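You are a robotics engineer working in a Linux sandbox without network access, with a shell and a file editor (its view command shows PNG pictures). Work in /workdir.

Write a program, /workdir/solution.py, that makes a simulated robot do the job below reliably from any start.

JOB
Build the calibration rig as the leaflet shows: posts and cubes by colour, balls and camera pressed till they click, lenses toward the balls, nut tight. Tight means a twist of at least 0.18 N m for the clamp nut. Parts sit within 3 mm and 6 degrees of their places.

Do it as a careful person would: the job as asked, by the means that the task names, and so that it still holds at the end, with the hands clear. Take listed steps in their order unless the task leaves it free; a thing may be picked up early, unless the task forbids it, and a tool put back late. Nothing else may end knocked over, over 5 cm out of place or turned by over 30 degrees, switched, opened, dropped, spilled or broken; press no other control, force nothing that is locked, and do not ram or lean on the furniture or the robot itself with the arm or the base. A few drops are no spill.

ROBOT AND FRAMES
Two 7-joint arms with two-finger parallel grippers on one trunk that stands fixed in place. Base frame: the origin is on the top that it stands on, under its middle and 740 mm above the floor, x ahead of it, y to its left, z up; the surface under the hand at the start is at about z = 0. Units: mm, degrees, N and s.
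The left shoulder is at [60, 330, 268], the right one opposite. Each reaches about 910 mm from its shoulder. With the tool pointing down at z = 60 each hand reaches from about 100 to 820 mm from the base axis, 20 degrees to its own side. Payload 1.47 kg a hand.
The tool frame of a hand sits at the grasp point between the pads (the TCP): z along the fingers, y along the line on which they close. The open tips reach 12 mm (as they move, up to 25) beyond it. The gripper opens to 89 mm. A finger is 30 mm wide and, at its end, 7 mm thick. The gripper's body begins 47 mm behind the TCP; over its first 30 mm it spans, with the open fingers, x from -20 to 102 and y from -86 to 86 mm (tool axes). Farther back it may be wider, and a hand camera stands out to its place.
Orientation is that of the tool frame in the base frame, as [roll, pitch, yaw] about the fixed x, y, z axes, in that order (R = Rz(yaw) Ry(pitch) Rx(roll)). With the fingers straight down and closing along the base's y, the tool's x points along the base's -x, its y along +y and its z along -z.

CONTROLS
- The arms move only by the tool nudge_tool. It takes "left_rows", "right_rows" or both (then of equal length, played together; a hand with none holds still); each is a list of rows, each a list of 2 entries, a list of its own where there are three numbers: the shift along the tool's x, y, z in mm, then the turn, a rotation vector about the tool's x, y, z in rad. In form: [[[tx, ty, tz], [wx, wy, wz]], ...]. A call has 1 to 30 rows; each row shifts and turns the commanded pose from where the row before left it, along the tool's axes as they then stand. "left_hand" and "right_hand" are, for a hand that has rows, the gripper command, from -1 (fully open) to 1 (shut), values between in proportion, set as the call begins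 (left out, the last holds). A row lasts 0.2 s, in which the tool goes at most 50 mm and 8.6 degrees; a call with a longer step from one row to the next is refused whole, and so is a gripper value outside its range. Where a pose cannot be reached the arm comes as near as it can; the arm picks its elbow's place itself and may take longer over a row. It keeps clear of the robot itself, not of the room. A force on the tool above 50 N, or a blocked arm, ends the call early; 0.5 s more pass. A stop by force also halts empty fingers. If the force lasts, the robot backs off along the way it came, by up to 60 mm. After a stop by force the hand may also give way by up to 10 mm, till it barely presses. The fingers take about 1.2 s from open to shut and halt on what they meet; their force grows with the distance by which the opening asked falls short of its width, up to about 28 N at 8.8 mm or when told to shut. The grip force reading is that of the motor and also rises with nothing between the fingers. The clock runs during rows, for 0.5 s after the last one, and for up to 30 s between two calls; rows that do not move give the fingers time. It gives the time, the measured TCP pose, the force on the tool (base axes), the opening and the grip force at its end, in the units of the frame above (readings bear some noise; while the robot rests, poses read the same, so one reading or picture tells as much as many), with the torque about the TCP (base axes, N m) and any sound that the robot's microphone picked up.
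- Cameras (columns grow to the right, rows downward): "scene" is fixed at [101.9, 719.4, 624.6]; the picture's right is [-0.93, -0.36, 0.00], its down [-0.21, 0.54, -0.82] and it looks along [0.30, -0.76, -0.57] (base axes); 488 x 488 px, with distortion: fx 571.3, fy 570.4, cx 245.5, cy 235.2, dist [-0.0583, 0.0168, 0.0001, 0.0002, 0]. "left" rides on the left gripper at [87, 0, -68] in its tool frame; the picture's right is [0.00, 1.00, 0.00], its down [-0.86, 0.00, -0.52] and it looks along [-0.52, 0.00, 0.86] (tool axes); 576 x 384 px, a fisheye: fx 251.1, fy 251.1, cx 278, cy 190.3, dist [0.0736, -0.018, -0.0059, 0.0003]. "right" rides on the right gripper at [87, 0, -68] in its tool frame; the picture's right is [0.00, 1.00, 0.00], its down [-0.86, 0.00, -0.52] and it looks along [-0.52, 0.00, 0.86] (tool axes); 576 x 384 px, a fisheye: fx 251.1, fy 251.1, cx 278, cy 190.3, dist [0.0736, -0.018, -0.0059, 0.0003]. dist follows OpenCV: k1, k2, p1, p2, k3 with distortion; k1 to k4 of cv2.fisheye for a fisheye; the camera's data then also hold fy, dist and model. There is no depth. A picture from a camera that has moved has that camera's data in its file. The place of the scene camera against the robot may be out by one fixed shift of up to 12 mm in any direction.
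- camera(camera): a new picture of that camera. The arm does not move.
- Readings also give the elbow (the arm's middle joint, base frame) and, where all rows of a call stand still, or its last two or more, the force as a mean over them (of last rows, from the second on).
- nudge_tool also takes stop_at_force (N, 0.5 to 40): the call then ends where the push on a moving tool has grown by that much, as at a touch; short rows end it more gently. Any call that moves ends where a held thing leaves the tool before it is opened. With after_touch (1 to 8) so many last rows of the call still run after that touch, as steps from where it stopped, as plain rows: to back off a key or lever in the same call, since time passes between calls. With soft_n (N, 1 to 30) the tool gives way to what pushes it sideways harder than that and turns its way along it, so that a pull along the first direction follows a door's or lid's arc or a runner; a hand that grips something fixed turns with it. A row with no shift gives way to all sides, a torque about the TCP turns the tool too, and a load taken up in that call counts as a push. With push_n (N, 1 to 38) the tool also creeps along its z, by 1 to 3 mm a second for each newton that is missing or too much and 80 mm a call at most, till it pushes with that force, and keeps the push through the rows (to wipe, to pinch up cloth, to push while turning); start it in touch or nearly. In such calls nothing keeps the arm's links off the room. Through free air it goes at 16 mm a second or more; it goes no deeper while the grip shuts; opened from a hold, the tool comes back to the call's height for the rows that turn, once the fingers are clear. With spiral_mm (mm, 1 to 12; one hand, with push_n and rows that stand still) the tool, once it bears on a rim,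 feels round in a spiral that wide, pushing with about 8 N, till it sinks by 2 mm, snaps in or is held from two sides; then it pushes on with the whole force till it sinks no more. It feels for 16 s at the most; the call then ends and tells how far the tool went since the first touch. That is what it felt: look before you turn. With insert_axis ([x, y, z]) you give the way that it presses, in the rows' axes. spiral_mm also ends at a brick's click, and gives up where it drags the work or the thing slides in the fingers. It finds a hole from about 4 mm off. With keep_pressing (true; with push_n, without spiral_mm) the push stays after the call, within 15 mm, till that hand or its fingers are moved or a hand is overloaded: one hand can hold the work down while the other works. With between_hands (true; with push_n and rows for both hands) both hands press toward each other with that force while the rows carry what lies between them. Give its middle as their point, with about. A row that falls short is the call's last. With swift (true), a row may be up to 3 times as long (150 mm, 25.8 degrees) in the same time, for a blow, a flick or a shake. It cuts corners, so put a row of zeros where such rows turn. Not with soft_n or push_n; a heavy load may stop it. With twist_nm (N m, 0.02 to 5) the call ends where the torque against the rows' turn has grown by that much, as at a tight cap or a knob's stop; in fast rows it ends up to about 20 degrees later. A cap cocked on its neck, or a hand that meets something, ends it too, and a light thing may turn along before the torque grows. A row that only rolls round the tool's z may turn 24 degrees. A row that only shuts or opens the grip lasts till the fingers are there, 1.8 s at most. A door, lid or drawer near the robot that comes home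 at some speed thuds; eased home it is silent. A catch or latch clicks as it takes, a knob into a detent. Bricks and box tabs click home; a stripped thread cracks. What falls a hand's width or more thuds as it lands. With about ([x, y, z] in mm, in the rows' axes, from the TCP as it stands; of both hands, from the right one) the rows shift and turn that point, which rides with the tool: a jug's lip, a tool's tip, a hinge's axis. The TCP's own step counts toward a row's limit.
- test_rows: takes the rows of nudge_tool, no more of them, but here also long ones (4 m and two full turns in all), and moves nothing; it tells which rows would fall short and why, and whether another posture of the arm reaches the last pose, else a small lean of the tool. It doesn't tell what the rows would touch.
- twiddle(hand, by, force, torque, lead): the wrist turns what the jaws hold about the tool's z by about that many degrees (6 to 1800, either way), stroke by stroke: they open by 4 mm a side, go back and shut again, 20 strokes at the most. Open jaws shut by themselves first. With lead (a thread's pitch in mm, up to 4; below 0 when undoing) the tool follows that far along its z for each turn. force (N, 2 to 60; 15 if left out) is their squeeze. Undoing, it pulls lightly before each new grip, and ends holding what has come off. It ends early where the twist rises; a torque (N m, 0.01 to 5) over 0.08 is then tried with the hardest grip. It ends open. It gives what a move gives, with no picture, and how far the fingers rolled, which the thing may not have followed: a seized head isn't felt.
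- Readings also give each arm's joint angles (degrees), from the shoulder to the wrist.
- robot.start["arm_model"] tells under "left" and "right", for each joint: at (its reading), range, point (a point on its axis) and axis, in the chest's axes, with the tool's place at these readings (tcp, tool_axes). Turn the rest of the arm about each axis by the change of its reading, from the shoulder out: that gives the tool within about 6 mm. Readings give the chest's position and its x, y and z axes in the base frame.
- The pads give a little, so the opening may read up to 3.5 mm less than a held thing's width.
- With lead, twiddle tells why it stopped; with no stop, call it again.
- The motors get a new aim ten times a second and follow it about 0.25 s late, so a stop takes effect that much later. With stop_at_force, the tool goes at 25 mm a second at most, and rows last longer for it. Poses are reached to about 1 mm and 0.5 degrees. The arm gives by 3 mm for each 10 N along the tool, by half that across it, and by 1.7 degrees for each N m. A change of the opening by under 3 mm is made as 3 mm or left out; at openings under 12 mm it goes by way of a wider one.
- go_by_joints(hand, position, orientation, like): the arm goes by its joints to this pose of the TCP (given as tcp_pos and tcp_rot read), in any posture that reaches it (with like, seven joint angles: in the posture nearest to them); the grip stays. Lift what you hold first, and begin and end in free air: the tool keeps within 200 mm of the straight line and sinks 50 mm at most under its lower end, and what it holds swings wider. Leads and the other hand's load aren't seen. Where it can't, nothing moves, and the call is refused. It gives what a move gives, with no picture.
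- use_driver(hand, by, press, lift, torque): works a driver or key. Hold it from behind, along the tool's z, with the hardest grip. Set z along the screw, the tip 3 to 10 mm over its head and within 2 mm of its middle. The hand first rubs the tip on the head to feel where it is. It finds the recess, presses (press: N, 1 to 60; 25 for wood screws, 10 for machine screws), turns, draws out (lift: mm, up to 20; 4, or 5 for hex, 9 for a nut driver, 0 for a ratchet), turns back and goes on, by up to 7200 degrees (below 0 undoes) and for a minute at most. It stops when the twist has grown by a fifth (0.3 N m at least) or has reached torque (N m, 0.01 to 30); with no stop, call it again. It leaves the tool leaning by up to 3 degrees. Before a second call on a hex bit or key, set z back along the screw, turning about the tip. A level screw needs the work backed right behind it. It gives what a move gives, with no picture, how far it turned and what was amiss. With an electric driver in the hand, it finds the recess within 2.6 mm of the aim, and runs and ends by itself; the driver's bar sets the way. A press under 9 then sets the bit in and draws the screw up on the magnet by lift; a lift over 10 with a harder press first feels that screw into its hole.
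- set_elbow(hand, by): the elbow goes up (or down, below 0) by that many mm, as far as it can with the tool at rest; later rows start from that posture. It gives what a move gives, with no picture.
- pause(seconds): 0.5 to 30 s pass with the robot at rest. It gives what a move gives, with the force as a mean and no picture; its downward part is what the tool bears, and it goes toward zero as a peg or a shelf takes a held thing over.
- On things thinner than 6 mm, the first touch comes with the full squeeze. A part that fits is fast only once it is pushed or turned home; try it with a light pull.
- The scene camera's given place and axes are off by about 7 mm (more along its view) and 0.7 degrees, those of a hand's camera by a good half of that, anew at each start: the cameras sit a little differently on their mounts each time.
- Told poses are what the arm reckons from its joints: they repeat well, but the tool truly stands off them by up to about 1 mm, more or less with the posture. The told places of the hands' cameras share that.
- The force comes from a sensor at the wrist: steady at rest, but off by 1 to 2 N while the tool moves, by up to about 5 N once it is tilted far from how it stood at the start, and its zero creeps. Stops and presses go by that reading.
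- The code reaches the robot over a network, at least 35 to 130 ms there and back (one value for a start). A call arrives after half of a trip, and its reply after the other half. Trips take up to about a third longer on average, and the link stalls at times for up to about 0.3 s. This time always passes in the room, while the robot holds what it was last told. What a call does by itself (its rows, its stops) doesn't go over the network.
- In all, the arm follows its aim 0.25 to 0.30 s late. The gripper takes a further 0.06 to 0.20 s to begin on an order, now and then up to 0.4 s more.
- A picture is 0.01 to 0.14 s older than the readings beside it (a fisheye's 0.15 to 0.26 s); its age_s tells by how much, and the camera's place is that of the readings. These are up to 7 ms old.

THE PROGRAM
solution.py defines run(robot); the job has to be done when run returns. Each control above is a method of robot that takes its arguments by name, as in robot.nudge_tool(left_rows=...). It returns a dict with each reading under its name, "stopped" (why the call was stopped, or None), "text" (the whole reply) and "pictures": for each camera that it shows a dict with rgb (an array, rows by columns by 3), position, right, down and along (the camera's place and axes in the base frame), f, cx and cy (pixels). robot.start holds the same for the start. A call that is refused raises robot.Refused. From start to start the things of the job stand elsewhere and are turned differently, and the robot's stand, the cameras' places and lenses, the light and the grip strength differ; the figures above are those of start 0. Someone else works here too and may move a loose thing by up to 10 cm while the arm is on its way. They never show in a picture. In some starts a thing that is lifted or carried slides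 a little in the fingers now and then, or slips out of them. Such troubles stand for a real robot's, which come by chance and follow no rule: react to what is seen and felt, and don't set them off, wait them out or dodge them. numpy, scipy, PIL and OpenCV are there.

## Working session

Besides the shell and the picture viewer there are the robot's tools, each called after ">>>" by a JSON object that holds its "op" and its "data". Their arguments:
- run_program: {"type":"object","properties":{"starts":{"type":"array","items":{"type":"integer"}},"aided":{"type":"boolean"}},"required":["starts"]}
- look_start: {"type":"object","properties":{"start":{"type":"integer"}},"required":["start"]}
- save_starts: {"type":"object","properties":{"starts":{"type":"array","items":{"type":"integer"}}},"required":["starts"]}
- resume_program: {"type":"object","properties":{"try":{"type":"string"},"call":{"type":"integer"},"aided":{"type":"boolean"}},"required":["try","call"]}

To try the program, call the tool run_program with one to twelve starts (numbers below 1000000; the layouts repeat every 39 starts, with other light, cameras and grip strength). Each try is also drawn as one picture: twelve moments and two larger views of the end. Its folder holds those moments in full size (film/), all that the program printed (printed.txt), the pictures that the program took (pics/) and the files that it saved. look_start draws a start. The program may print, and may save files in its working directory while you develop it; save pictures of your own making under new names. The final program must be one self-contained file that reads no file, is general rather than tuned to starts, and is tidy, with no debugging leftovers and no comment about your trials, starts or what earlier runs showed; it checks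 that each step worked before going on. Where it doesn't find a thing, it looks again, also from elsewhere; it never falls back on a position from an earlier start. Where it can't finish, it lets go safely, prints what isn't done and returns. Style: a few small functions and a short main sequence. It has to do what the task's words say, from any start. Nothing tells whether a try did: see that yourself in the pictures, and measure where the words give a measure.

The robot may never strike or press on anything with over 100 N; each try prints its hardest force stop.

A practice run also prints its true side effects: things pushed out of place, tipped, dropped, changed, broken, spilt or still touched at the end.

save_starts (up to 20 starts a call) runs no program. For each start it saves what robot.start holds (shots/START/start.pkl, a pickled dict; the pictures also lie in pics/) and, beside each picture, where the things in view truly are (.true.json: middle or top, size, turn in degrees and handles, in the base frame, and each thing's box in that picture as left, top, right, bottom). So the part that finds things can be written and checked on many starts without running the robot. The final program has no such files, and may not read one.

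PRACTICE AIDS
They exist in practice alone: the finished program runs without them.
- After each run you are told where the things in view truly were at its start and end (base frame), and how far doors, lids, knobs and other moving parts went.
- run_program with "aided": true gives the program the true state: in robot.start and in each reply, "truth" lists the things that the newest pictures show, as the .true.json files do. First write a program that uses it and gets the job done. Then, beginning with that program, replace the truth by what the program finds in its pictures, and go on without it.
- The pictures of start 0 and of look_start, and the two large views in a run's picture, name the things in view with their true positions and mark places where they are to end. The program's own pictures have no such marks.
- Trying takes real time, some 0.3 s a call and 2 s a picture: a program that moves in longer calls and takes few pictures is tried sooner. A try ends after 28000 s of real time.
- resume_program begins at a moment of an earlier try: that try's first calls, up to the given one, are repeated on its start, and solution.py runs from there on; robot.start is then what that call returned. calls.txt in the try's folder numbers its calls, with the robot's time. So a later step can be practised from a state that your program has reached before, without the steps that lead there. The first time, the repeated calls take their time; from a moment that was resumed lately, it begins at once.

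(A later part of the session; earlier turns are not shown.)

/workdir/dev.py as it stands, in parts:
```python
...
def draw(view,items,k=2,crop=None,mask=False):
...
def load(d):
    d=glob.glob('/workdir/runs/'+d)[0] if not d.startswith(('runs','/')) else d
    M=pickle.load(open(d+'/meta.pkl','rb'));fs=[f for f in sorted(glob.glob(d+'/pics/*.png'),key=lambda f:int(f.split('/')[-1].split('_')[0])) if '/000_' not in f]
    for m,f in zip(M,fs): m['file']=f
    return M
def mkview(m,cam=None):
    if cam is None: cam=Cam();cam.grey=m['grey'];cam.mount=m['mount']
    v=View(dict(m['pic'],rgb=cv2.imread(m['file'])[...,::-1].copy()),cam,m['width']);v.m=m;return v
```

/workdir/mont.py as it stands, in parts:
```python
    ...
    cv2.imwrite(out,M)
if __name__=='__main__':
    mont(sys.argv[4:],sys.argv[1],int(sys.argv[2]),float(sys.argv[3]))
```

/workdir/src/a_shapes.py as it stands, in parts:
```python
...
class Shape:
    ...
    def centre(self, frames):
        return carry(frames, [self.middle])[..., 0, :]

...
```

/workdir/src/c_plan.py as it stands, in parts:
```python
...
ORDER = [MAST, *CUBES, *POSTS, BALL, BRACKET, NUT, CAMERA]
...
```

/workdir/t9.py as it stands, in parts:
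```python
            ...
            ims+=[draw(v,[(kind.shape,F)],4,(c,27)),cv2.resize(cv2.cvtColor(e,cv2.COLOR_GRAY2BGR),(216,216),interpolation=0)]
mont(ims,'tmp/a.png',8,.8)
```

View /workdir/start0/pics/000_scene.png

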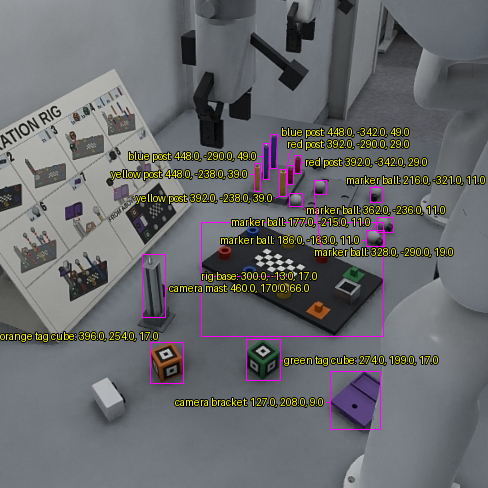

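```bash
cd /workdir && grep -v '^ *[0-9]*   #' runs/015_start3/log.txt | grep -v FIND | cut -c1-170 | sed -n '118,260p'
```

```text
1422 PLAN yellow post right seated cost 1.0 w 12.0 tilts 0 0 hold [-8.   0.  17.9]
1435 GRIP yellow post foot [-0.2 -0.  -0. ] rot [ 0.1 -0.2  0. ] 0.56->0.56 truth-est [-0.1  1.1  0.3] yaw -11.0 tilt 0
1435 BASE moved 0.5 [454.2 -55.7   0.1] [-89.1   0.    0. ] 0.60
1435 AIM [0. 0. 0.] [-0.  0.  0.]
1440 INSERT yellow post True off(tool axes) [-0.1  0.1  0.9] dz -0.9 F [-0.1, 0.5, 0.3]
1443 SEATED yellow post True [ 0.1  0.1 -0. ] 1.4 deg 0.57 truth-est [ 0.   0.6 -0.1] yaw -10.0 tilt 0
1443 INSTALL red post 0 call 863
1451 SEEN red post [ 391.5 -342.7    2.5] [-10.6  -0.    0. ] 0.56 truth-est [0.5 0.7 0.5] yaw -90.0 tilt 0
1451 PLAN red post right seated cost 0.2 w 12.0 tilts 0 0 hold [ 0.   0.  11.9]
1464 GRIP red post foot [-0.2  0.1  0.1] rot [ 0.  -0.4 -0. ] 0.47->0.45 truth-est [0.7 0.9 0.7] yaw -33.0 tilt 0
1464 BASE moved 0.4 [454.  -55.6   0.1] [-89.1   0.    0. ] 0.46
1464 AIM [-0.  0.  0.] [-0.  0.  0.]
1468 INSERT red post True off(tool axes) [-0.6  0.8  0.1] dz -0.2 F [-0.1, 0.6, 0.2]
1471 SEATED red post True [ 0.1 -0.1 -0.2] 0.7 deg 0.58 truth-est [ 0.2 -0.  -0.1] yaw -33.0 tilt 0
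1471 INSTALL red post 1 call 891
1479 SEEN red post [ 391.5 -290.2    2.8] [-3.5 -0.  -0. ] 0.48 truth-est [0.5 0.2 0.2] yaw -90.0 tilt 0
1480 PLAN red post right seated cost 1.0 w 12.0 tilts 0 0 hold [-8.   0.  17.9]
1494 GRIP red post foot [ 0.  -0.  -0.1] rot [0.  0.2 0. ] 0.31->0.34 truth-est [0.6 0.1 1.3] yaw -10.0 tilt 0
1494 BASE moved 0.4 [454.4 -55.5   0.1] [-89.1   0.    0. ] 0.35
1494 AIM [-0.  0.  0.] [0. 0. 0.]
1497 INSERT red post True off(tool axes) [-0.4  0.2  0.9] dz -0.9 F [-0.1, 1.2, 0.2]
1499 SEATED red post True [-0.2  0.1 -0. ] 0.7 deg 0.54 truth-est [ 0.  -0.5 -0.1] yaw -11.0 tilt 0
1499 INSTALL ball 0 call 917
1510 SEEN ball [ 369.1 -446.2    8.5] [-123.5  -74.9    0. ] 0.54 
1510 PLAN ball right seated cost 4.8 w 24.1 tilts 35 40 hold [-8.  -0.  17.9]
1525 GRIP ball foot [-0.1  0.1 -0.1] rot [-0.  0.  0.] 0.06->0.09 
1525 BASE moved 1.1 [453.8 -56.    0.1] [-89.2   0.    0. ] 0.49
1525 AIM [ 0.1 -0.  -0. ] [ 0.  0. -0.]
1533 INSERT ball True off(tool axes) [ 1.2 -1.4  0.9] dz -1.5 F [-3.8, 0.9, 12.7]
1537 SEATED ball True [ 0.6 -0.6 -0.5] 0.5 deg 0.56 
1537 INSTALL ball 1 call 950
1548 SEEN ball [ 162.5 -270.2    8.5] [-37.2 -76.7  -0. ] 0.37 truth-est [-0.9  1.1 -2.1] yaw -127.0 tilt 77
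1550 PLAN ball right VIA [ 308.8 -163.8    7.5] [-131.6  -14.6   76.6] cost 10.1 w 33.1 tilts 29 15 hold [ 8.  -4.5 17.5]
1575 SEEN ball [ 309.4 -161.     8.8] [-47.6 -74.8  -0. ] 0.66 truth-est [-0.5  1.3 -3. ] yaw -138.0 tilt 77
1575 PLAN ball right seated cost 4.5 w 24.1 tilts 35 40 hold [ 8.  -0.  17.9]
1589 GRIP ball foot [-0.9  0.2  5.3] rot [-0.  -2.3  0. ] -0.58->0.03 truth-est [-0.2 -0.7  4.1] yaw -165.0 tilt 2
1590 BASE moved 1.2 [454.4 -55.9   0.1] [-89.   0.   0.] 0.38
1590 AIM [0. 0. 0.] [-0.  0. -0.]
1598 INSERT ball True off(tool axes) [-2.5  2.2  5.3] dz -5.6 F [-1.9, 0.3, 15.6]
1601 SEATED ball True [0.2 0.3 0.7] 0.0 deg 0.60 truth-est [-0.   0.9 -1.1] yaw -164.0 tilt 0
1601 INSTALL ball 2 call 1002
1613 SEEN ball [ 327.6 -238.3    4.5] [-7.2  0.  -0. ] 0.48 truth-est [ 0.4  0.3 -1.5] yaw -90.0 tilt 0
1613 PLAN ball right seated cost 0.4 w 24.1 tilts 0 0 hold [ 0.  -0.  11.9]
1624 GRIP ball foot [0.2 0.1 0.2] rot [0.  0.1 0. ] -0.14->-0.08 truth-est [ 0.6  0.2 -1.5] yaw -66.0 tilt 1
1624 BASE moved 0.8 [454.4 -55.4   0.1] [-89.1   0.    0. ] 0.43
1624 AIM [-0.2  0.  -0. ] [ 0. -0.  0.]
1629 INSERT ball True off(tool axes) [0.5 0.4 0.3] dz -0.3 F [-2.3, 0.6, 6.5]
1632 SEATED ball True [0.  0.7 0. ] 0.5 deg 0.48 truth-est [-0.   0.5 -1.1] yaw -67.0 tilt 0
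1632 INSTALL ball 3 call 1028
1642 SEEN ball [ 271.7 -290.6    4.5] [ 1.3 -0.  -0. ] 0.43 truth-est [ 0.3  0.6 -1.5] yaw -90.0 tilt 0
1643 PLAN ball right seated cost 1.3 w 24.1 tilts 10 10 hold [-0.  -0.  15.9]
1654 GRIP ball foot [ 5.4 -0.6 -3.9] rot [-0.  -0.5  0. ] -0.33->0.06 truth-est [ 0.7 -5.8 -4.4] yaw -16.0 tilt 1
1654 BASE moved 0.3 [454.3 -55.5   0.1] [-89.1   0.    0. ] 0.53
1654 AIM [-0.1 -0.  -0. ] [-0. -0.  0.]
1688 INSERT ball False off(tool axes) [-2.2  4.   8.2] dz -7.8 F [1.9, -5.3, 7.3]
1692 GRIP ball foot [-1.7  0.4 -5.5] rot [-0.   1.4  0. ] -0.44->-0.09 truth-est [-0.7 -3.9 -2.1] yaw 3.0 tilt 65
1692 BASE moved 0.4 [454.6 -55.7   0.1] [-89.1   0.    0. ] 0.56
1692 AIM [-0.1 -0.  -0. ] [-0. -0.  0.]
1703 INSERT ball False off(tool axes) [2.  2.2 6.5] dz -6.8 F [-0.1, -0.1, 9.9]
1707 GRIP ball foot [ 7.9 -0.2 -5.7] rot [ 0.   3.8 -0. ] -0.29->-0.11 truth-est [ -0.4 -12.9  -1.9] yaw 17.0 tilt 101
1707 BASE moved 0.2 [454.5 -55.6   0.1] [-89.1   0.    0. ] 0.54
1707 AIM [-0.1  0.  -0. ] [ 0. -0. -0.]
1714 INSERT ball False off(tool axes) [2.3 1.7 6.1] dz -6.5 F [0.0, 0.5, 8.5]
1718 GRIP ball foot [-0.1  0.  -0.1] rot [-0. -0.  0.] -0.53->-0.55 truth-est [ -3.5 -13.   -0.4] yaw 3.0 tilt 107
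1718 BASE moved 0.3 [454.7 -55.6   0.1] [-89.1   0.    0. ] 0.51
1718 AIM [-0.1  0.2 -0. ] [ 0. -0. -0.]
1722 INSERT ball False off(tool axes) [ 2.  -0.5  4.9] dz -5.2 F [0.0, 0.7, 0.3]
1739 SEEN ball [ 272.4 -278.4   16.7] [ 38.4 -80.2   0. ] 0.41 truth-est [ 0.1 -0.2 -2.1] yaw -61.0 tilt 76
1741 PLAN ball right VIA [ 323.8 -163.8    7.5] [135.  77.  -0.] cost 9.1 w 24.1 tilts 10 13 hold [ 0.  -0.  18.9]
1766 SEEN ball [ 320.2 -166.9    8.8] [-55.4 -75.3  -0. ] 0.65 truth-est [-0.6  1.  -2.8] yaw -146.0 tilt 77
1767 PLAN ball right seated cost 4.9 w 24.1 tilts 35 40 hold [-8.  -0.  17.9]
1786 GRIP ball foot [-0.   0.1 -0.1] rot [-0.  0.  0.] 0.11->0.14 truth-est [-0.1 -2.7  0.2] yaw 0.0 tilt 2
1786 BASE moved 0.8 [454.8 -55.    0.1] [-89.2   0.    0. ] 0.40
1786 AIM [-0.  0. -0.] [ 0. -0.  0.]
1792 INSERT ball True off(tool axes) [1.4 0.5 0.2] dz -1.1 F [-1.3, 0.2, 10.7]
1796 SEATED ball True [ 0.8  0.6 -0.3] 0.3 deg 0.41 truth-est [ 0.5 -0.2 -1.1] yaw 0.0 tilt 0
1796 INSTALL ball 4 call 1151
1809 SEEN ball [ 183.6 -306.     8.7] [ 74.6 -77.8   0. ] 0.52 truth-est [ 1.6 -0.7 -1.9] yaw -14.0 tilt 77
1811 PLAN ball right VIA [ 155.5 -120.     7.5] [-97.4 -29.2 -75.1] cost 9.9 w 33.2 tilts 34 19 hold [ 8.   4.5 17.5]
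1848 SEEN ball [ 155.6 -117.9    8.9] [-174.7  -76.     0. ] 0.65 truth-est [ 1.6  0.1 -2.7] yaw 96.0 tilt 77
1848 PLAN ball right seated cost 5.0 w 24.1 tilts 36 40 hold [ 8.  -0.  17.9]
1865 GRIP ball foot [-3.1  0.1  7.7] rot [-0.   2.1 -0. ] -0.08->0.11 truth-est [-0.2 -0.1  9.6] yaw 62.0 tilt 1
1865 BASE moved 1.1 [453.9 -55.1   0.1] [-89.1   0.    0. ] 0.29
1865 AIM [-0. -0.  0.] [-0. -0.  0.]
1876 INSERT ball True off(tool axes) [-7.2 -2.1  9.5] dz -11.9 F [-0.5, 0.9, 9.7]
1880 SEATED ball True [-0.3 -0.1  0.7] 0.0 deg 0.53 truth-est [ 0.4 -0.9 -1.1] yaw 62.0 tilt 0
1880 INSTALL ball 5 call 1208
1895 SEEN ball [ 336.9 -322.8   17. ] [  -4.6  -79.4 -180. ] 0.49 truth-est [ 1.   0.4 -0.3] yaw 85.0 tilt 102
1897 PLAN ball right seated cost 7.3 w 24.1 tilts 41 60 hold [ 8.  -0.  17.9]
1915 GRIP ball foot [ 1.  -0.   4.2] rot [0.  5.2 0. ] -0.36->0.06 truth-est [ 0.5 -0.8  1.8] yaw -179.0 tilt 1
1915 BASE moved 1.4 [453.4 -55.9   0.1] [-89.   0.   0.] 0.45
1915 AIM [ 0.   0.1 -0. ] [ 0. -0. -0.]
1948 INSERT ball False off(tool axes) [-6.5  2.1  0.2] dz -5.4 F [-0.9, -0.8, 7.6]
1961 GRIP ball foot [-1.1 -0.2  4.2] rot [-0.   2.8  0. ] -0.19->-0.02 truth-est [-0.8  0.2  7. ] yaw 47.0 tilt 47
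1961 BASE moved 1.3 [453.7 -54.8   0.1] [-89.   0.   0.] 0.39
1961 AIM [ 0. -0. -0.] [-0.  0. -0.]
1966 INSERT ball False off(tool axes) [-4.7  0.5  2.4] dz -5.2 F [0.6, 1.6, 0.8]
1977 GRIP ball foot [2.1 0.3 0.8] rot [-0.  10.3  0. ] 0.04->0.19 truth-est [0.1 0.4 6.8] yaw -178.0 tilt 43
1977 BASE moved 0.8 [453.7 -55.6   0.1] [-89.   0.   0.] 0.44
1977 AIM [-0. -0.  0.] [ 0.  0. -0.]
1986 INSERT ball False off(tool axes) [-4.8  0.6  5.3] dz -7.2 F [-0.2, 1.5, 2.9]
1991 GRIP ball foot [-0.1  0.  -0.1] rot [-0. -0. -0.] 0.10->0.14 truth-est [0.  1.5 6.6] yaw 167.0 tilt 50
1991 BASE moved 0.4 [453.5 -55.3   0. ] [-89.1   0.    0. ] 0.42
1991 AIM [ 0. -0.  0.] [0. 0. 0.]
1996 INSERT ball False off(tool axes) [-3.8 -0.2  4.2] dz -5.6 F [-0.1, 1.6, -1.3]
2021 SEEN ball [ 236.5 -156.9   15.9] [133.7 -78.6 180. ] 0.58 truth-est [-0.2  1.3  0.1] yaw -114.0 tilt 98
2021 PLAN ball right seated cost 7.0 w 24.1 tilts 41 60 hold [-8.  -0.  17.9]
2042 GRIP ball foot [-0.7 -0.  -0.7] rot [-0.  -1.1  0. ] -0.35->0.00 truth-est [-0.3 -0.  -0.8] yaw 154.0 tilt 4
2042 BASE moved 1.2 [454.  -54.6   0.1] [-89.2   0.    0. ] 0.31
2042 AIM [ 0.2 -0.2 -0. ] [-0.  0.  0.]
2076 INSERT ball True off(tool axes) [ 1.9 -3.7 -1.5] dz -0.9 F [-1.5, 1.3, 14.5]
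2081 SEATED ball True [ 0.1 -0.4 -0.1] 0.2 deg 0.50 truth-est [ 0.3 -0.8 -1.1] yaw 154.0 tilt 0
2081 INSTALL bracket 0 call 1308
2093 SEEN bracket [183.7  12.4   0.4] [124.9   0.    0. ] 0.77 truth-est [ 0.3  0.4 -0.5] yaw 125.0 tilt 0
2093 PLAN bracket right seated cost 2.1 w 56.0 tilts 0 0 hold [-8.   0.  14.6]
2119 GRIP bracket foot [-0.   0.  -0.1] rot [-0.   0.3  0.1] 0.74->0.75 truth-est [ 0.3  0.3 -1.5] yaw -90.0 tilt 0
2129 BASE moved 0.9 [454.4 -55.2   0.3] [-89.1   0.    0. ] -0.01
2138 GRIP bracket foot [0.1 0.  0.3] rot [-0.   0.   0.1] 0.66->0.71 truth-est [-0.3  0.5 -0.8] yaw -90.0 tilt 0
2149 BASE moved 0.4 [454.1 -55.1   0.4] [-89.2   0.    0. ] 0.06
2157 GRIP bracket foot [-0.1  0.1 -0.1] rot [-0.   0.1  0.1] 0.70->0.71 truth-est [ 0.2  0.4 -1. ] yaw -90.0 tilt 0
2168 BASE moved 0.5 [454.3 -55.1   0.8] [-89.1   0.    0. ] 0.05
2175 GRIP bracket foot [ 0.  -0.   0.1] rot [-0.  -0.1  0.1] 0.73->0.75 truth-est [-0.  -0.2 -1.1] yaw -89.0 tilt 0
2184 BASE moved 0.2 [454.4 -55.    0.7] [-89.1   0.    0. ] 0.03
2210 SEEN bracket [ 205.  -135.3    0.4] [-135.1   -0.     0. ] 0.77 truth-est [-0.2  0.1 -0.5] yaw -135.0 tilt 0
2210 PLAN bracket left seated cost 0.8 w 56.0 tilts 0 0 hold [-0.  -0.  12.6]
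2227 GRIP bracket foot [ 0.4 -0.2  0.4] rot [ 0.   0.7 -0.1] 0.45->0.59 truth-est [-0.2 -0.1 -0.5] yaw -89.0 tilt 1
2227 BASE moved 1.0 [454.7 -55.3   0.7] [-88.9   0.    0. ] 0.36
2227 AIM [ 0. -0. -0.] [0. 0. 0.]
2234 INSERT bracket True off(tool axes) [-0.1 -0.6  0.2] dz -0.2 F [-0.5, -0.8, -0.1]
2238 SEATED bracket True [-0.1  0.3 -1.1] 2.1 deg 0.29 truth-est [-0.1 -2.6 -1.8] yaw -89.0 tilt 6
2238 INSTALL nut 0 call 1389
2249 SEEN nut [253.2  43.    1. ] [34.3  0.   0. ] 0.63 
2249 PLAN nut left seated cost 1.7 w 26.8 tilts 0 0 hold [ 0.   0.  18.8]
2268 GRIP nut foot [ 0.1 -0.1  0.1] rot [-0. -0. -0.] 0.34->0.41 
2276 BASE moved 1.5 [454.3 -55.1  -0.7] [-89.   0.   0.] 0.14
2284 GRIP nut foot [-5.4  0.   4.3] rot [-0.  -4.4  0. ] 0.36->0.54 
2293 BASE moved 0.3 [454.3 -55.   -0.9] [-89.   0.   0.] 0.16
2301 GRIP nut foot [-0.   0.1 -0.1] rot [ 0. -0.  0.] 0.47->0.47 
2309 BASE moved 0.4 [454.3 -55.3  -0.8] [-89.   0.   0.] 0.14
2317 GRIP nut foot [ 0.  -0.   0.1] rot [-0.  -0.1  0. ] 0.45->0.47 
2326 BASE moved 0.4 [454.4 -55.   -0.7] [-89.   0.   0.] 0.16
2356 SEEN nut [284.7  47.5   1. ] [45.7  0.   0. ] 0.62 
2356 PLAN nut left seated cost 1.7 w 26.8 tilts 0 0 hold [ 0.   0.  18.8]
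```

```bash
cd /workdir && grep -v '^ *[0-9]*   #' runs/015_start3/log.txt | grep -v 'FIND\|BASE' | cut -c1-150 | sed -n '/INSTALL nut/,$p' | awk 'NR<4 || !/GRIP nut/' | head -60
```

```text
2238 INSTALL nut 0 call 1389
2249 SEEN nut [253.2  43.    1. ] [34.3  0.   0. ] 0.63 
2249 PLAN nut left seated cost 1.7 w 26.8 tilts 0 0 hold [ 0.   0.  18.8]
2356 SEEN nut [284.7  47.5   1. ] [45.7  0.   0. ] 0.62 
2356 PLAN nut left seated cost 1.7 w 26.8 tilts 0 0 hold [ 0.   0.  18.8]
2453 SEEN nut [163.8 -31.8   0.6] [44.6  0.  -0. ] 0.64 
2453 PLAN nut left seated cost 1.7 w 26.8 tilts 0 0 hold [ 0.   0.  18.8]
2558 SEEN nut [288.2  48.9   1. ] [ 4.1 -0.  -0. ] 0.59 
2558 PLAN nut left seated cost 1.7 w 26.8 tilts 0 0 hold [ 0.   0.  18.8]
2651 SEEN nut [156.5 -31.4   0.9] [-0.4 -0.  -0. ] 0.60 
2651 PLAN nut left seated cost 2.6 w 26.8 tilts 0 0 hold [ 0.   0.  18.8]
2759 SEEN nut [160.7 -30.6   0.2] [-0.7 -0.  -0. ] 0.64 
2759 PLAN nut left seated cost 1.9 w 26.8 tilts 0 0 hold [ 0.   0.  18.8]
2863 SEEN nut [160.7 -30.6   1. ] [-1.4 -0.  -0. ] 0.63 
2863 PLAN nut left seated cost 2.0 w 26.8 tilts 0 0 hold [ 0.   0.  18.8]
2968 SEEN nut [166.6 -31.8   0.9] [-0.7  0.  -0. ] 0.67 
2968 PLAN nut left seated cost 2.0 w 26.8 tilts 0 0 hold [ 0.   0.  18.8]
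3072 SEEN nut [156.  -31.8   0.6] [ 2.2 -0.  -0. ] 0.60 
3072 PLAN nut left seated cost 2.0 w 26.8 tilts 0 0 hold [ 0.   0.  18.8]
3168 SEEN nut [160.5 -30.    0.4] [ 1.8  0.  -0. ] 0.62 
3168 PLAN nut left seated cost 2.5 w 26.8 tilts 0 0 hold [ 0.   0.  18.8]
3263 SEEN nut [153.4 -32.3   0.8] [-0.7  0.  -0. ] 0.61 
3264 PLAN nut left seated cost 3.4 w 26.8 tilts 0 0 hold [ 0.   0.  20.8]
3367 SEEN nut [164.1 -31.5   1. ] [47.  0. -0.] 0.66 
3367 PLAN nut left seated cost 3.0 w 26.8 tilts 0 0 hold [ 0.   0.  18.8]
3454 INSTALL camera 0 call 1996
3466 SEEN camera [437.3 254.2  -0.7] [-94.5   5.3   0.5] 0.35 
3466 PLAN camera left seated cost 0.5 w 46.0 tilts 5 0 hold [ 0.   0.  10.2]
3487 GRIP camera foot [-0.2 -0.1  0. ] rot [-0.  -0.4  0. ] 0.22->0.22 
3487 AIM [-0.  -0.1 -0. ] [-0.1  0.  -0. ]
3509 INSERT camera False off(tool axes) [4.8 0.1 5.8] dz -5.8 F [-0.3, -5.9, 22.4]
3517 GRIP camera foot [ 2.6 -0.  -3.2] rot [-0.   6.1 -0. ] -0.00->0.43 
3536 SEEN camera [279.5  45.   -0.9] [-89.5  -0.    0. ] 0.23 
3536 PLAN camera left seated cost 0.3 w 46.0 tilts 0 0 hold [ 0.   0.  10.2]
3553 GRIP camera foot [-0.6  0.2  1. ] rot [-0.   3.4  0. ] 0.25->0.42 
3553 AIM [ 0. -0. -0.] [0. 0. 0.]
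3568 INSERT camera False off(tool axes) [ 4.3 -0.5  5.7] dz -6.0 F [0.1, -2.8, 17.8]
3574 GRIP camera foot [ 0.  -0.1 -0. ] rot [-0.  -0.1  0. ] 0.38->0.44 
3575 AIM [ 0.  -0.2 -0. ] [-0.1  0.   0. ]
3585 INSERT camera False off(tool axes) [ 2.7 -0.7  5.3] dz -5.5 F [-0.7, -2.0, 9.2]
3591 GRIP camera foot [-0.  -0.1 -0.1] rot [-0.   0.1  0. ] 0.40->0.44 
3591 AIM [-0.1  0.2  0. ] [ 0.3 -0.   0. ]
3601 INSERT camera False off(tool axes) [2.7 0.4 5.3] dz -5.5 F [0.0, -1.7, 8.8]
3607 GRIP camera foot [ 0. -0.  0.] rot [-0.  -0.1  0. ] 0.38->0.36 
3607 AIM [-0.   0.1 -0. ] [0.3 0.  0. ]
3617 INSERT camera False off(tool axes) [1.9 0.8 5. ] dz -5.1 F [0.3, -1.5, 7.7]
3637 SEEN camera [280.4  44.7  -1.3] [-90.6  -0.    0. ] 0.22 
3637 PLAN camera left seated cost 0.5 w 46.0 tilts 0 0 hold [ 0.   0.  10.2]
3654 GRIP camera foot [-0.2 -0.1 -0.2] rot [ 0.   0.3 -0. ] 0.21->0.41 
3654 AIM [ 0.2  0.1 -0. ] [ 0.1  0.  -0. ]
3675 INSERT camera False off(tool axes) [5.  0.1 5.6] dz -5.6 F [-0.2, -3.9, 23.6]
3682 GRIP camera foot [ 0.1 -0.1 -0.1] rot [-0.   0.8  0. ] 0.46->0.43 
3685 GRIP camera foot [ 0.2 -0.1  0.2] rot [-0.   0.2 -0. ] 0.47->0.43 
3685 AIM [ 0.1 -0.2 -0. ] [-0.1  0.   0. ]
3702 INSERT camera False off(tool axes) [2.9 0.3 5.3] dz -5.3 F [0.1, -3.0, 14.2]
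3708 GRIP camera foot [-0.  -0.  -0.2] rot [-0.   0.5  0. ] 0.38->0.37 
3708 AIM [-0.3 -0.1  0. ] [-0.1 -0.  -0. ]
3722 INSERT camera False off(tool axes) [ 3.4 -0.1  5.5] dz -5.6 F [-0.1, -2.9, 13.0]
3742 SEEN camera [279.2  43.8  -0.2] [-89.2  -0.    0. ] 0.33 
3743 PLAN camera left seated cost 0.6 w 46.0 tilts 0 0 hold [ 0.   0.  14.2]
```

View /workdir/runs/015_start3/film.png

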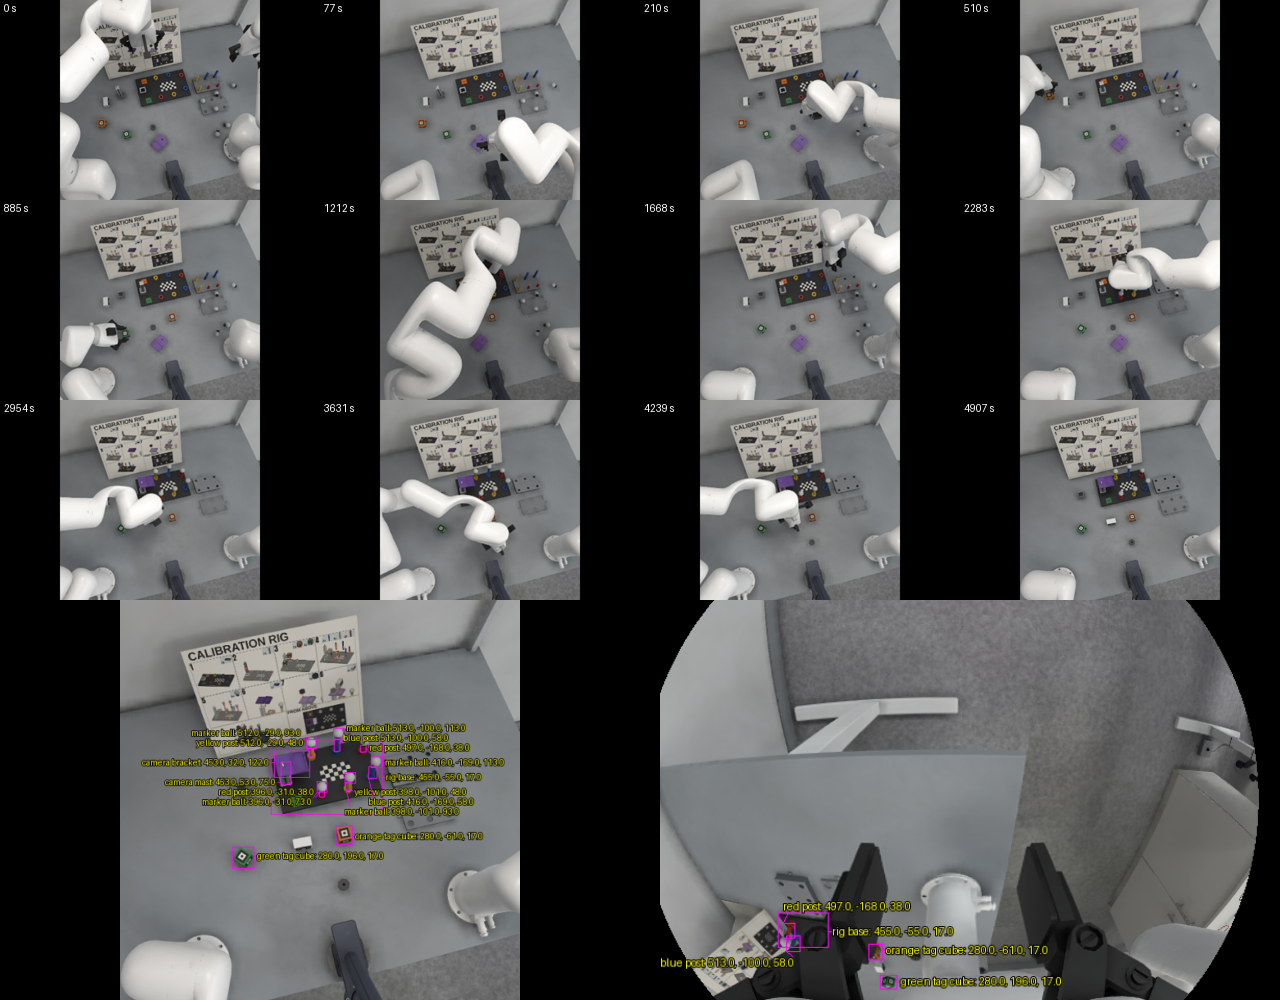

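```bash
cd /workdir && cat > lg.sh <<'E'
# usage: sh lg.sh run [regex to keep] ; compact log
grep -v '^ *[0-9]*   #' runs/$1/log.txt | grep -E "${2:-.}" | sed -E 's/ +/ /g; s/\[ /[/g; s/ \]/]/g; s/-0\. /0 /g; s/-0\.\]/0]/g; s/\. / /g; s/\.\]/]/g; s/truth-est/T/; s/off\(tool axes\)/off/' | cut -c1-${3:-150}
E
sh lg.sh 015_start0 'INSTALL|GRIP|INSERT|PRINT|SEATED' | grep -v cube | head -120
```

```text
 84 INSTALL mast 0 call 54
 114 GRIP mast foot [0.2 -0.2 -0.1] rot [0.2 0.2 0] 0.29->0.33 T [-0.5 0.2 -0.1] yaw -17.0 tilt 1
 118 INSERT mast True off [0.3 0.1 0.1] dz -0.1 F [0.5, -0.5, 0.6]
 121 SEATED mast True [-0.5 -0.9 0.1] 1.6 deg 0.28 T [-1.3 -0.2 -0.2] yaw -16.0 tilt 0
 993 INSTALL blue post 0 call 470
1002 PRINT blue post: it lies elsewhere
1011 PRINT blue post: it isn't there
1035 GRIP blue post foot [0.3 0 -0.2] rot [0.1 0.5 0] 0.51->0.51 T [-0.2 -0.3 0.6] yaw -84.0 tilt 1
1040 INSERT blue post True off [0.3 -0.4 0.9] dz -0.9 F [0.7, 0.9, 1.3]
1043 SEATED blue post True [0.1 0.1 0] 0.6 deg 0.67 T [0 0.1 0.1] yaw -84.0 tilt 0
1043 INSTALL blue post 1 call 510
1061 PRINT blue post: it isn't there
1072 PRINT blue post: the arm didn't get there: no free way
1076 PRINT blue post: the arm didn't get there: no free way
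1079 PRINT blue post: the arm didn't get there: no free way
1082 PRINT blue post: the arm didn't get there: no free way
1086 PRINT blue post: the arm didn't get there: no free way
1089 PRINT blue post: the arm didn't get there: no free way
1093 PRINT blue post: the arm didn't get there: no free way
1096 PRINT blue post: the arm didn't get there: no free way
1099 PRINT blue post: the arm didn't get there: no free way
1103 PRINT blue post: the arm didn't get there: no free way
1106 PRINT blue post: the arm didn't get there: no free way
1106 INSTALL yellow post 0 call 553
1131 GRIP yellow post foot [9.2 0.1 -3] rot [0 5.4 0] 0.26->0.46 T [-1.1 -0.6 -0.7] yaw -41.0 tilt 10
1161 INSERT yellow post True off [-0.6 -0.1 -1.1] dz 1.2 F [3.9, 4.9, 7.2]
1164 SEATED yellow post True [0 0.7 -0.1] 0.9 deg 0.66 T [-0.2 0.5 0] yaw -40.0 tilt 0
1164 INSTALL yellow post 1 call 581
1189 GRIP yellow post foot [0.1 0 -0.1] rot [0 0.3 0] 0.40->0.40 T [0.1 -0.6 1.9] yaw -68.0 tilt 1
1194 INSERT yellow post True off [-0.4 -0.2 1.4] dz -1.4 F [0.0, -0.3, 1.0]
1197 SEATED yellow post True [-0.1 -0.1 0.1] 1.1 deg 0.63 T [-0.6 0.1 0] yaw -68.0 tilt 0
1197 INSTALL red post 0 call 609
1221 GRIP red post foot [-0.1 0 -0.1] rot [0 0 0] 0.44->0.45 T [0.6 -0.5 1.7] yaw -152.0 tilt 0
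1225 INSERT red post True off [-0.2 -0.2 1.4] dz -1.4 F [-0.3, -1.1, 2.9]
1228 SEATED red post True [0.2 -0.2 -0.1] 1.2 deg 0.66 T [0.1 -0.8 -0.1] yaw -152.0 tilt 0
1228 INSTALL red post 1 call 637
1250 GRIP red post foot [-2.5 0.4 1.8] rot [0 1.8 0] 0.23->0.50 T [3 0.5 3.7] yaw -68.0 tilt 0
1258 INSERT red post True off [-3.5 0.8 5.2] dz -5.1 F [0.3, 0.3, 1.0]
1261 SEATED red post True [0.1 -0.1 0] 0.4 deg 0.53 T [-0.7 -0.5 -0.1] yaw -69.0 tilt 0
1261 INSTALL ball 0 call 666
1288 GRIP ball foot [0 0 0] rot [0 0 0] 0.17->0.20 T [-0.4 0.4 -0.2] yaw -159.0 tilt 5
1329 INSERT ball False off [-16.3 9.4 8.3] dz -16.8 F [4.6, -9.1, 15.5]
1335 GRIP ball foot [-0.9 0.1 2.3] rot [0 12.8 0] -0.19->0.35 T [-1.2 1.2 17.6] yaw -145.0 tilt 55
1340 INSERT ball False off [-2.8 0.2 4.6] dz -5.4 F [0.8, -0.5, 0.2]
1344 GRIP ball foot [-0.1 0 -0.1] rot [0 0 0] 0.28->0.31 T [-1.4 4.3 15.9] yaw -160.0 tilt 43
1349 INSERT ball False off [-1.8 -0.2 4.7] dz -5.0 F [0.9, -0.4, 0.1]
1353 GRIP ball foot [0 0 0] rot [0 0 0] 0.31->0.31 T [-1 4.4 16.3] yaw -160.0 tilt 43
1358 INSERT ball False off [-2.1 1.4 4.7] dz -5.2 F [1.0, -0.6, 0.1]
1399 GRIP ball foot [0.1 0.1 0] rot [0 0 0] 0.05->0.06 T [-0.1 0 -0.3] yaw -151.0 tilt 1
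1406 INSERT ball True off [0.8 -1.1 1.2] dz -1.5 F [-0.8, -1.8, 12.4]
1410 SEATED ball True [0.9 -0.5 -0.7] 0.5 deg 0.58 T [-0.2 1.1 -1.2] yaw -151.0 tilt 0
1410 INSTALL ball 1 call 765
1431 PRINT ball: it slipped out of the fingers
1444 PRINT ball: it lies elsewhere
1471 GRIP ball foot [0.8 0.3 -2.2] rot [0 0.1 0] -0.25->0.11 
1506 INSERT ball False off [7.9 -3.1 5.4] dz -9.2 F [-0.3, 1.8, 26.2]
1512 GRIP ball foot [0 0 0] rot [0 0 0] 0.00->0.00 
1522 GRIP ball foot [-3.6 0.7 -8.5] rot [0 -2.5 0] -0.77->-0.42 
1560 INSERT ball False off [10.9 -1.2 8.6] dz -13.5 F [-0.1, -2.9, 4.5]
1566 GRIP ball foot [8.9 0.1 -4.4] rot [0 12.2 0] -0.61->-0.33 
1571 INSERT ball False off [4 0 4] dz -5.7 F [0.5, -1.0, 0.0]
1606 GRIP ball foot [6.9 0.7 -8.4] rot [0 11 0] -0.43->-0.15 
1639 INSERT ball False off [3 -1.8 11.4] dz -9.5 F [-0.5, 10.7, 19.8]
1645 GRIP ball foot [7 0 -5.1] rot [0 1.3 0] -0.73->-0.30 
1656 GRIP ball foot [-4.7 0.1 -2.9] rot [0 -3 0] -0.70->-0.16 
1666 INSERT ball False off [3.6 -1.5 4.9] dz -5.9 F [-0.6, 1.2, 8.6]
1670 GRIP ball foot [-10 -0.1 -3.5] rot [0 -10 0] -0.51->-0.05 
1677 INSERT ball False off [3.1 0.6 5.8] dz -6.5 F [-1.1, 0.4, 5.5]
1713 PRINT ball: the arm didn't get there: stopped in row 21 (right hand): the force on the tool passed its limit at 64 N (the readings are from after
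1739 PRINT ball: it has moved
1760 PRINT ball: it has moved
1811 PRINT ball: the arm didn't get there: out of reach
1813 PRINT ball: the arm didn't get there: out of reach
1815 PRINT ball: the arm didn't get there: out of reach
1865 GRIP ball foot [2.1 0.3 5.7] rot [0 12.2 0] -0.53->-0.10 T [-0.2 0 3.9] yaw 31.0 tilt 1
1883 GRIP ball foot [-0.6 -0.2 2.4] rot [0 0.5 0] -0.25->-0.03 T [0.6 0.8 5.6] yaw 62.0 tilt 12
1897 INSERT ball False off [-10.1 -4.9 2.1] dz -7.8 F [3.6, 3.9, 14.8]
1902 GRIP ball foot [-3 0.4 4.6] rot [0 4.5 0] -0.19->0.07 T [-1.4 -1 15] yaw 65.0 tilt 32
1907 INSERT ball False off [-3.3 0 4.2] dz -5.3 F [-1.4, -1.7, 0.4]
1916 GRIP ball foot [-0.1 0 -0.1] rot [0 0 0] -0.04->-0.03 T [1.8 -0.9 15] yaw -176.0 tilt 27
1920 INSERT ball False off [-2.9 0 5.2] dz -6.0 F [-0.3, -1.2, -1.2]
1933 INSTALL ball 2 call 1060
1965 GRIP ball foot [0.1 0 0] rot [0 0 0] 0.03->0.01 T [-0.2 -0.6 -1] yaw 52.0 tilt 1
1978 GRIP ball foot [0.1 0.1 0.2] rot [0 0 0] -0.09->0.03 T [0.2 0.1 -1] yaw 7.0 tilt 1
1982 INSERT ball True off [0.3 0.3 -0.4] dz 0.1 F [0.3, -0.1, -0.8]
1986 SEATED ball True [0.1 -0.6 -0.4] 0.2 deg 0.45 T [-0.2 0.2 -0.7] yaw 7.0 tilt 0
1986 INSTALL ball 3 call 1096
2023 GRIP ball foot [0 0 -0.1] rot [0 0 0] 0.07->0.08 T [-0.2 0.3 -0.9] yaw 75.0 tilt 1
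2028 INSERT ball True off [0.4 -0.7 0.3] dz -0.0 F [2.9, 0.7, 0.4]
2031 SEATED ball True [-0.1 -0.1 0.6] 0.1 deg 0.59 T [-0.3 -0.2 -0.8] yaw 75.0 tilt 0
2031 INSTALL ball 4 call 1126
2062 GRIP ball foot [-0.2 0 -0.2] rot [0 0 0] 0.05->0.15 T [-1.3 -0.1 0.2] yaw -167.0 tilt 10
2108 INSERT ball True off [-14.5 2.7 16.6] dz -22.0 F [-0.2, -1.1, 2.4]
2112 SEATED ball True [0 0.4 0.8] 0.0 deg 0.55 T [0.2 0.6 -0.8] yaw -169.0 tilt 0
2112 INSTALL ball 5 call 1163
2145 GRIP ball foot [4.5 0.4 -4.3] rot [0 -0.7 0] -0.21->0.16 T [-3.3 -2.9 -4.2] yaw -104.0 tilt 0
2151 INSERT ball False off [0.6 -0.2 7.4] dz -7.4 F [1.1, -0.2, 0.2]
2156 GRIP ball foot [0.2 -0.1 0.2] rot [0 -0.1 0] 0.11->0.19 T [-4.7 -0.6 -4.4] yaw -133.0 tilt 1
2161 INSERT ball False off [0 0.3 7] dz -7.0 F [0.8, 0.3, 0.1]
2166 GRIP ball foot [0 -0.1 0.1] rot [0 -0.2 0] 0.06->0.09 T [-3.7 1.1 -3.9] yaw -163.0 tilt 1
2170 INSERT ball False off [-0.2 -0.1 5.3] dz -5.3 F [0.7, -0.1, -0.1]
2174 GRIP ball foot [0 -0.1 0.1] rot [0 -0.1 0] 0.01->0.07 T [-3.6 1.2 -4.3] yaw -164.0 tilt 1
2178 INSERT ball False off [0.1 -0.9 6] dz -6.0 F [0.9, 0.2, 0.1]
2215 GRIP ball foot [0 0 0] rot [0 0 0] -0.49->-0.49 T [-2.9 1.1 2.6] yaw -146.0 tilt 63
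2219 INSERT ball False off [-0.1 0.5 5.9] dz -5.9 F [0.6, 0.2, 0.4]
2222 GRIP ball foot [0 0 0] rot [0 0 0] -0.38->-0.31 T [-2.3 -0.3 2.5] yaw -117.0 tilt 63
2227 INSERT ball False off [-0.3 -0.5 5.4] dz -5.4 F [1.0, 0.1, 0.4]
2231 GRIP ball foot [0 0 0] rot [0 0 0] -0.35->-0.35 T [-2.4 -0.7 2.3] yaw -117.0 tilt 63
2235 INSERT ball False off [0.1 -0.8 5.4] dz -5.4 F [0.7, 0.0, 0.1]
2239 GRIP ball foot [0 0 0] rot [0 0 0] -0.34->-0.32 T [-2.2 -0.9 2.7] yaw -116.0 tilt 63
2243 INSERT ball False off [-0.2 0 6.1] dz -6.1 F [1.1, -0.3, 0.1]
2275 PRINT ball: the fingers didn't close on it squarely
2301 PRINT ball: the fingers didn't close on it squarely
2330 GRIP ball foot [8.3 -0.5 -7] rot [0 6.6 0] -0.43->-0.33 T [-3.9 -0.1 -3.5] yaw -27.0 tilt 58
2336 INSERT ball False off [0.9 0 5.9] dz -6.0 F [0.5, 0.1, 0.3]
2341 GRIP ball foot [0.1 -0.1 0.1] rot [0 0 0] -0.22->-0.23 T [-5.1 -2.2 -3.6] yaw 5.0 tilt 52
2347 INSERT ball False off [0.7 0.5 5] dz -5.1 F [0.6, 0.1, -0.4]
2352 GRIP ball foot [5 -0.1 -5.8] rot [0 9.1 0] -0.35->-0.17 T [-7.5 0.8 -8.3] yaw -24.0 tilt 51
2358 INSERT ball False off [1.5 0.1 5.6] dz -5.8 F [0.7, -0.1, -0.1]
2363 GRIP ball foot [0 0 0] rot [0 0 0] -0.18->-0.18 T [-8.2 3.6 -6.7] yaw -38.0 tilt 43
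```

```bash
cd /workdir && cat mont.py; cat > g1.py <<'E'
from dev import *
import warnings; warnings.simplefilter('ignore')
K={k.name:k for k in ORDER}
def events(run,what,kind=None):
    M=load(run);d=glob.glob('/workdir/runs/'+run)[0]
    return [(e,M[e['pic']]) for e in pickle.load(open(d+'/ev.pkl','rb')) if e['what']==what and (kind is None or kind in e['kind'])]
if __name__=='__main__':
    ims=[]
    for run,sel in (('015_start3',(0,1,2,3,7,8)),('015_start0',(0,4,5,9,18,20))):
        E=events(run,'grip','ball')
        for i in sel:
            e,m=E[i];v=mkview(m);sh=K['ball'].shape
            im=draw(v,[(sh,e['before'])],2.5,(sh.centre(e['before']),62));cv2.putText(im,'%d'%e['pic'],(3,14),0,.5,(0,255,255));ims.append(im)
    cv2.imwrite('tmp/a.png',np.vstack([np.hstack(ims[i:i+4]) for i in range(0,12,4)]))
E
OMP_NUM_THREADS=1 python g1.py
```

```text
import sys,cv2,numpy as np
def mont(files,out,cols=3,scale=1):
    ims=[cv2.imread(f) if isinstance(f,str) else f for f in files]
    ims=[cv2.resize(i,None,fx=scale,fy=scale,interpolation=cv2.INTER_CUBIC if scale>1 else cv2.INTER_AREA) for i in ims]
    h=max(i.shape[0] for i in ims);w=max(i.shape[1] for i in ims)
    rows=(len(ims)+cols-1)//cols
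    M=np.zeros((rows*h,cols*w,3),np.uint8)
    for k,i in enumerate(ims):
        M[k//cols*h:k//cols*h+i.shape[0],k%cols*w:k%cols*w+i.shape[1]]=i
    cv2.imwrite(out,M)
if __name__=='__main__':
    mont(sys.argv[4:],sys.argv[1],int(sys.argv[2]),float(sys.argv[3]))
```

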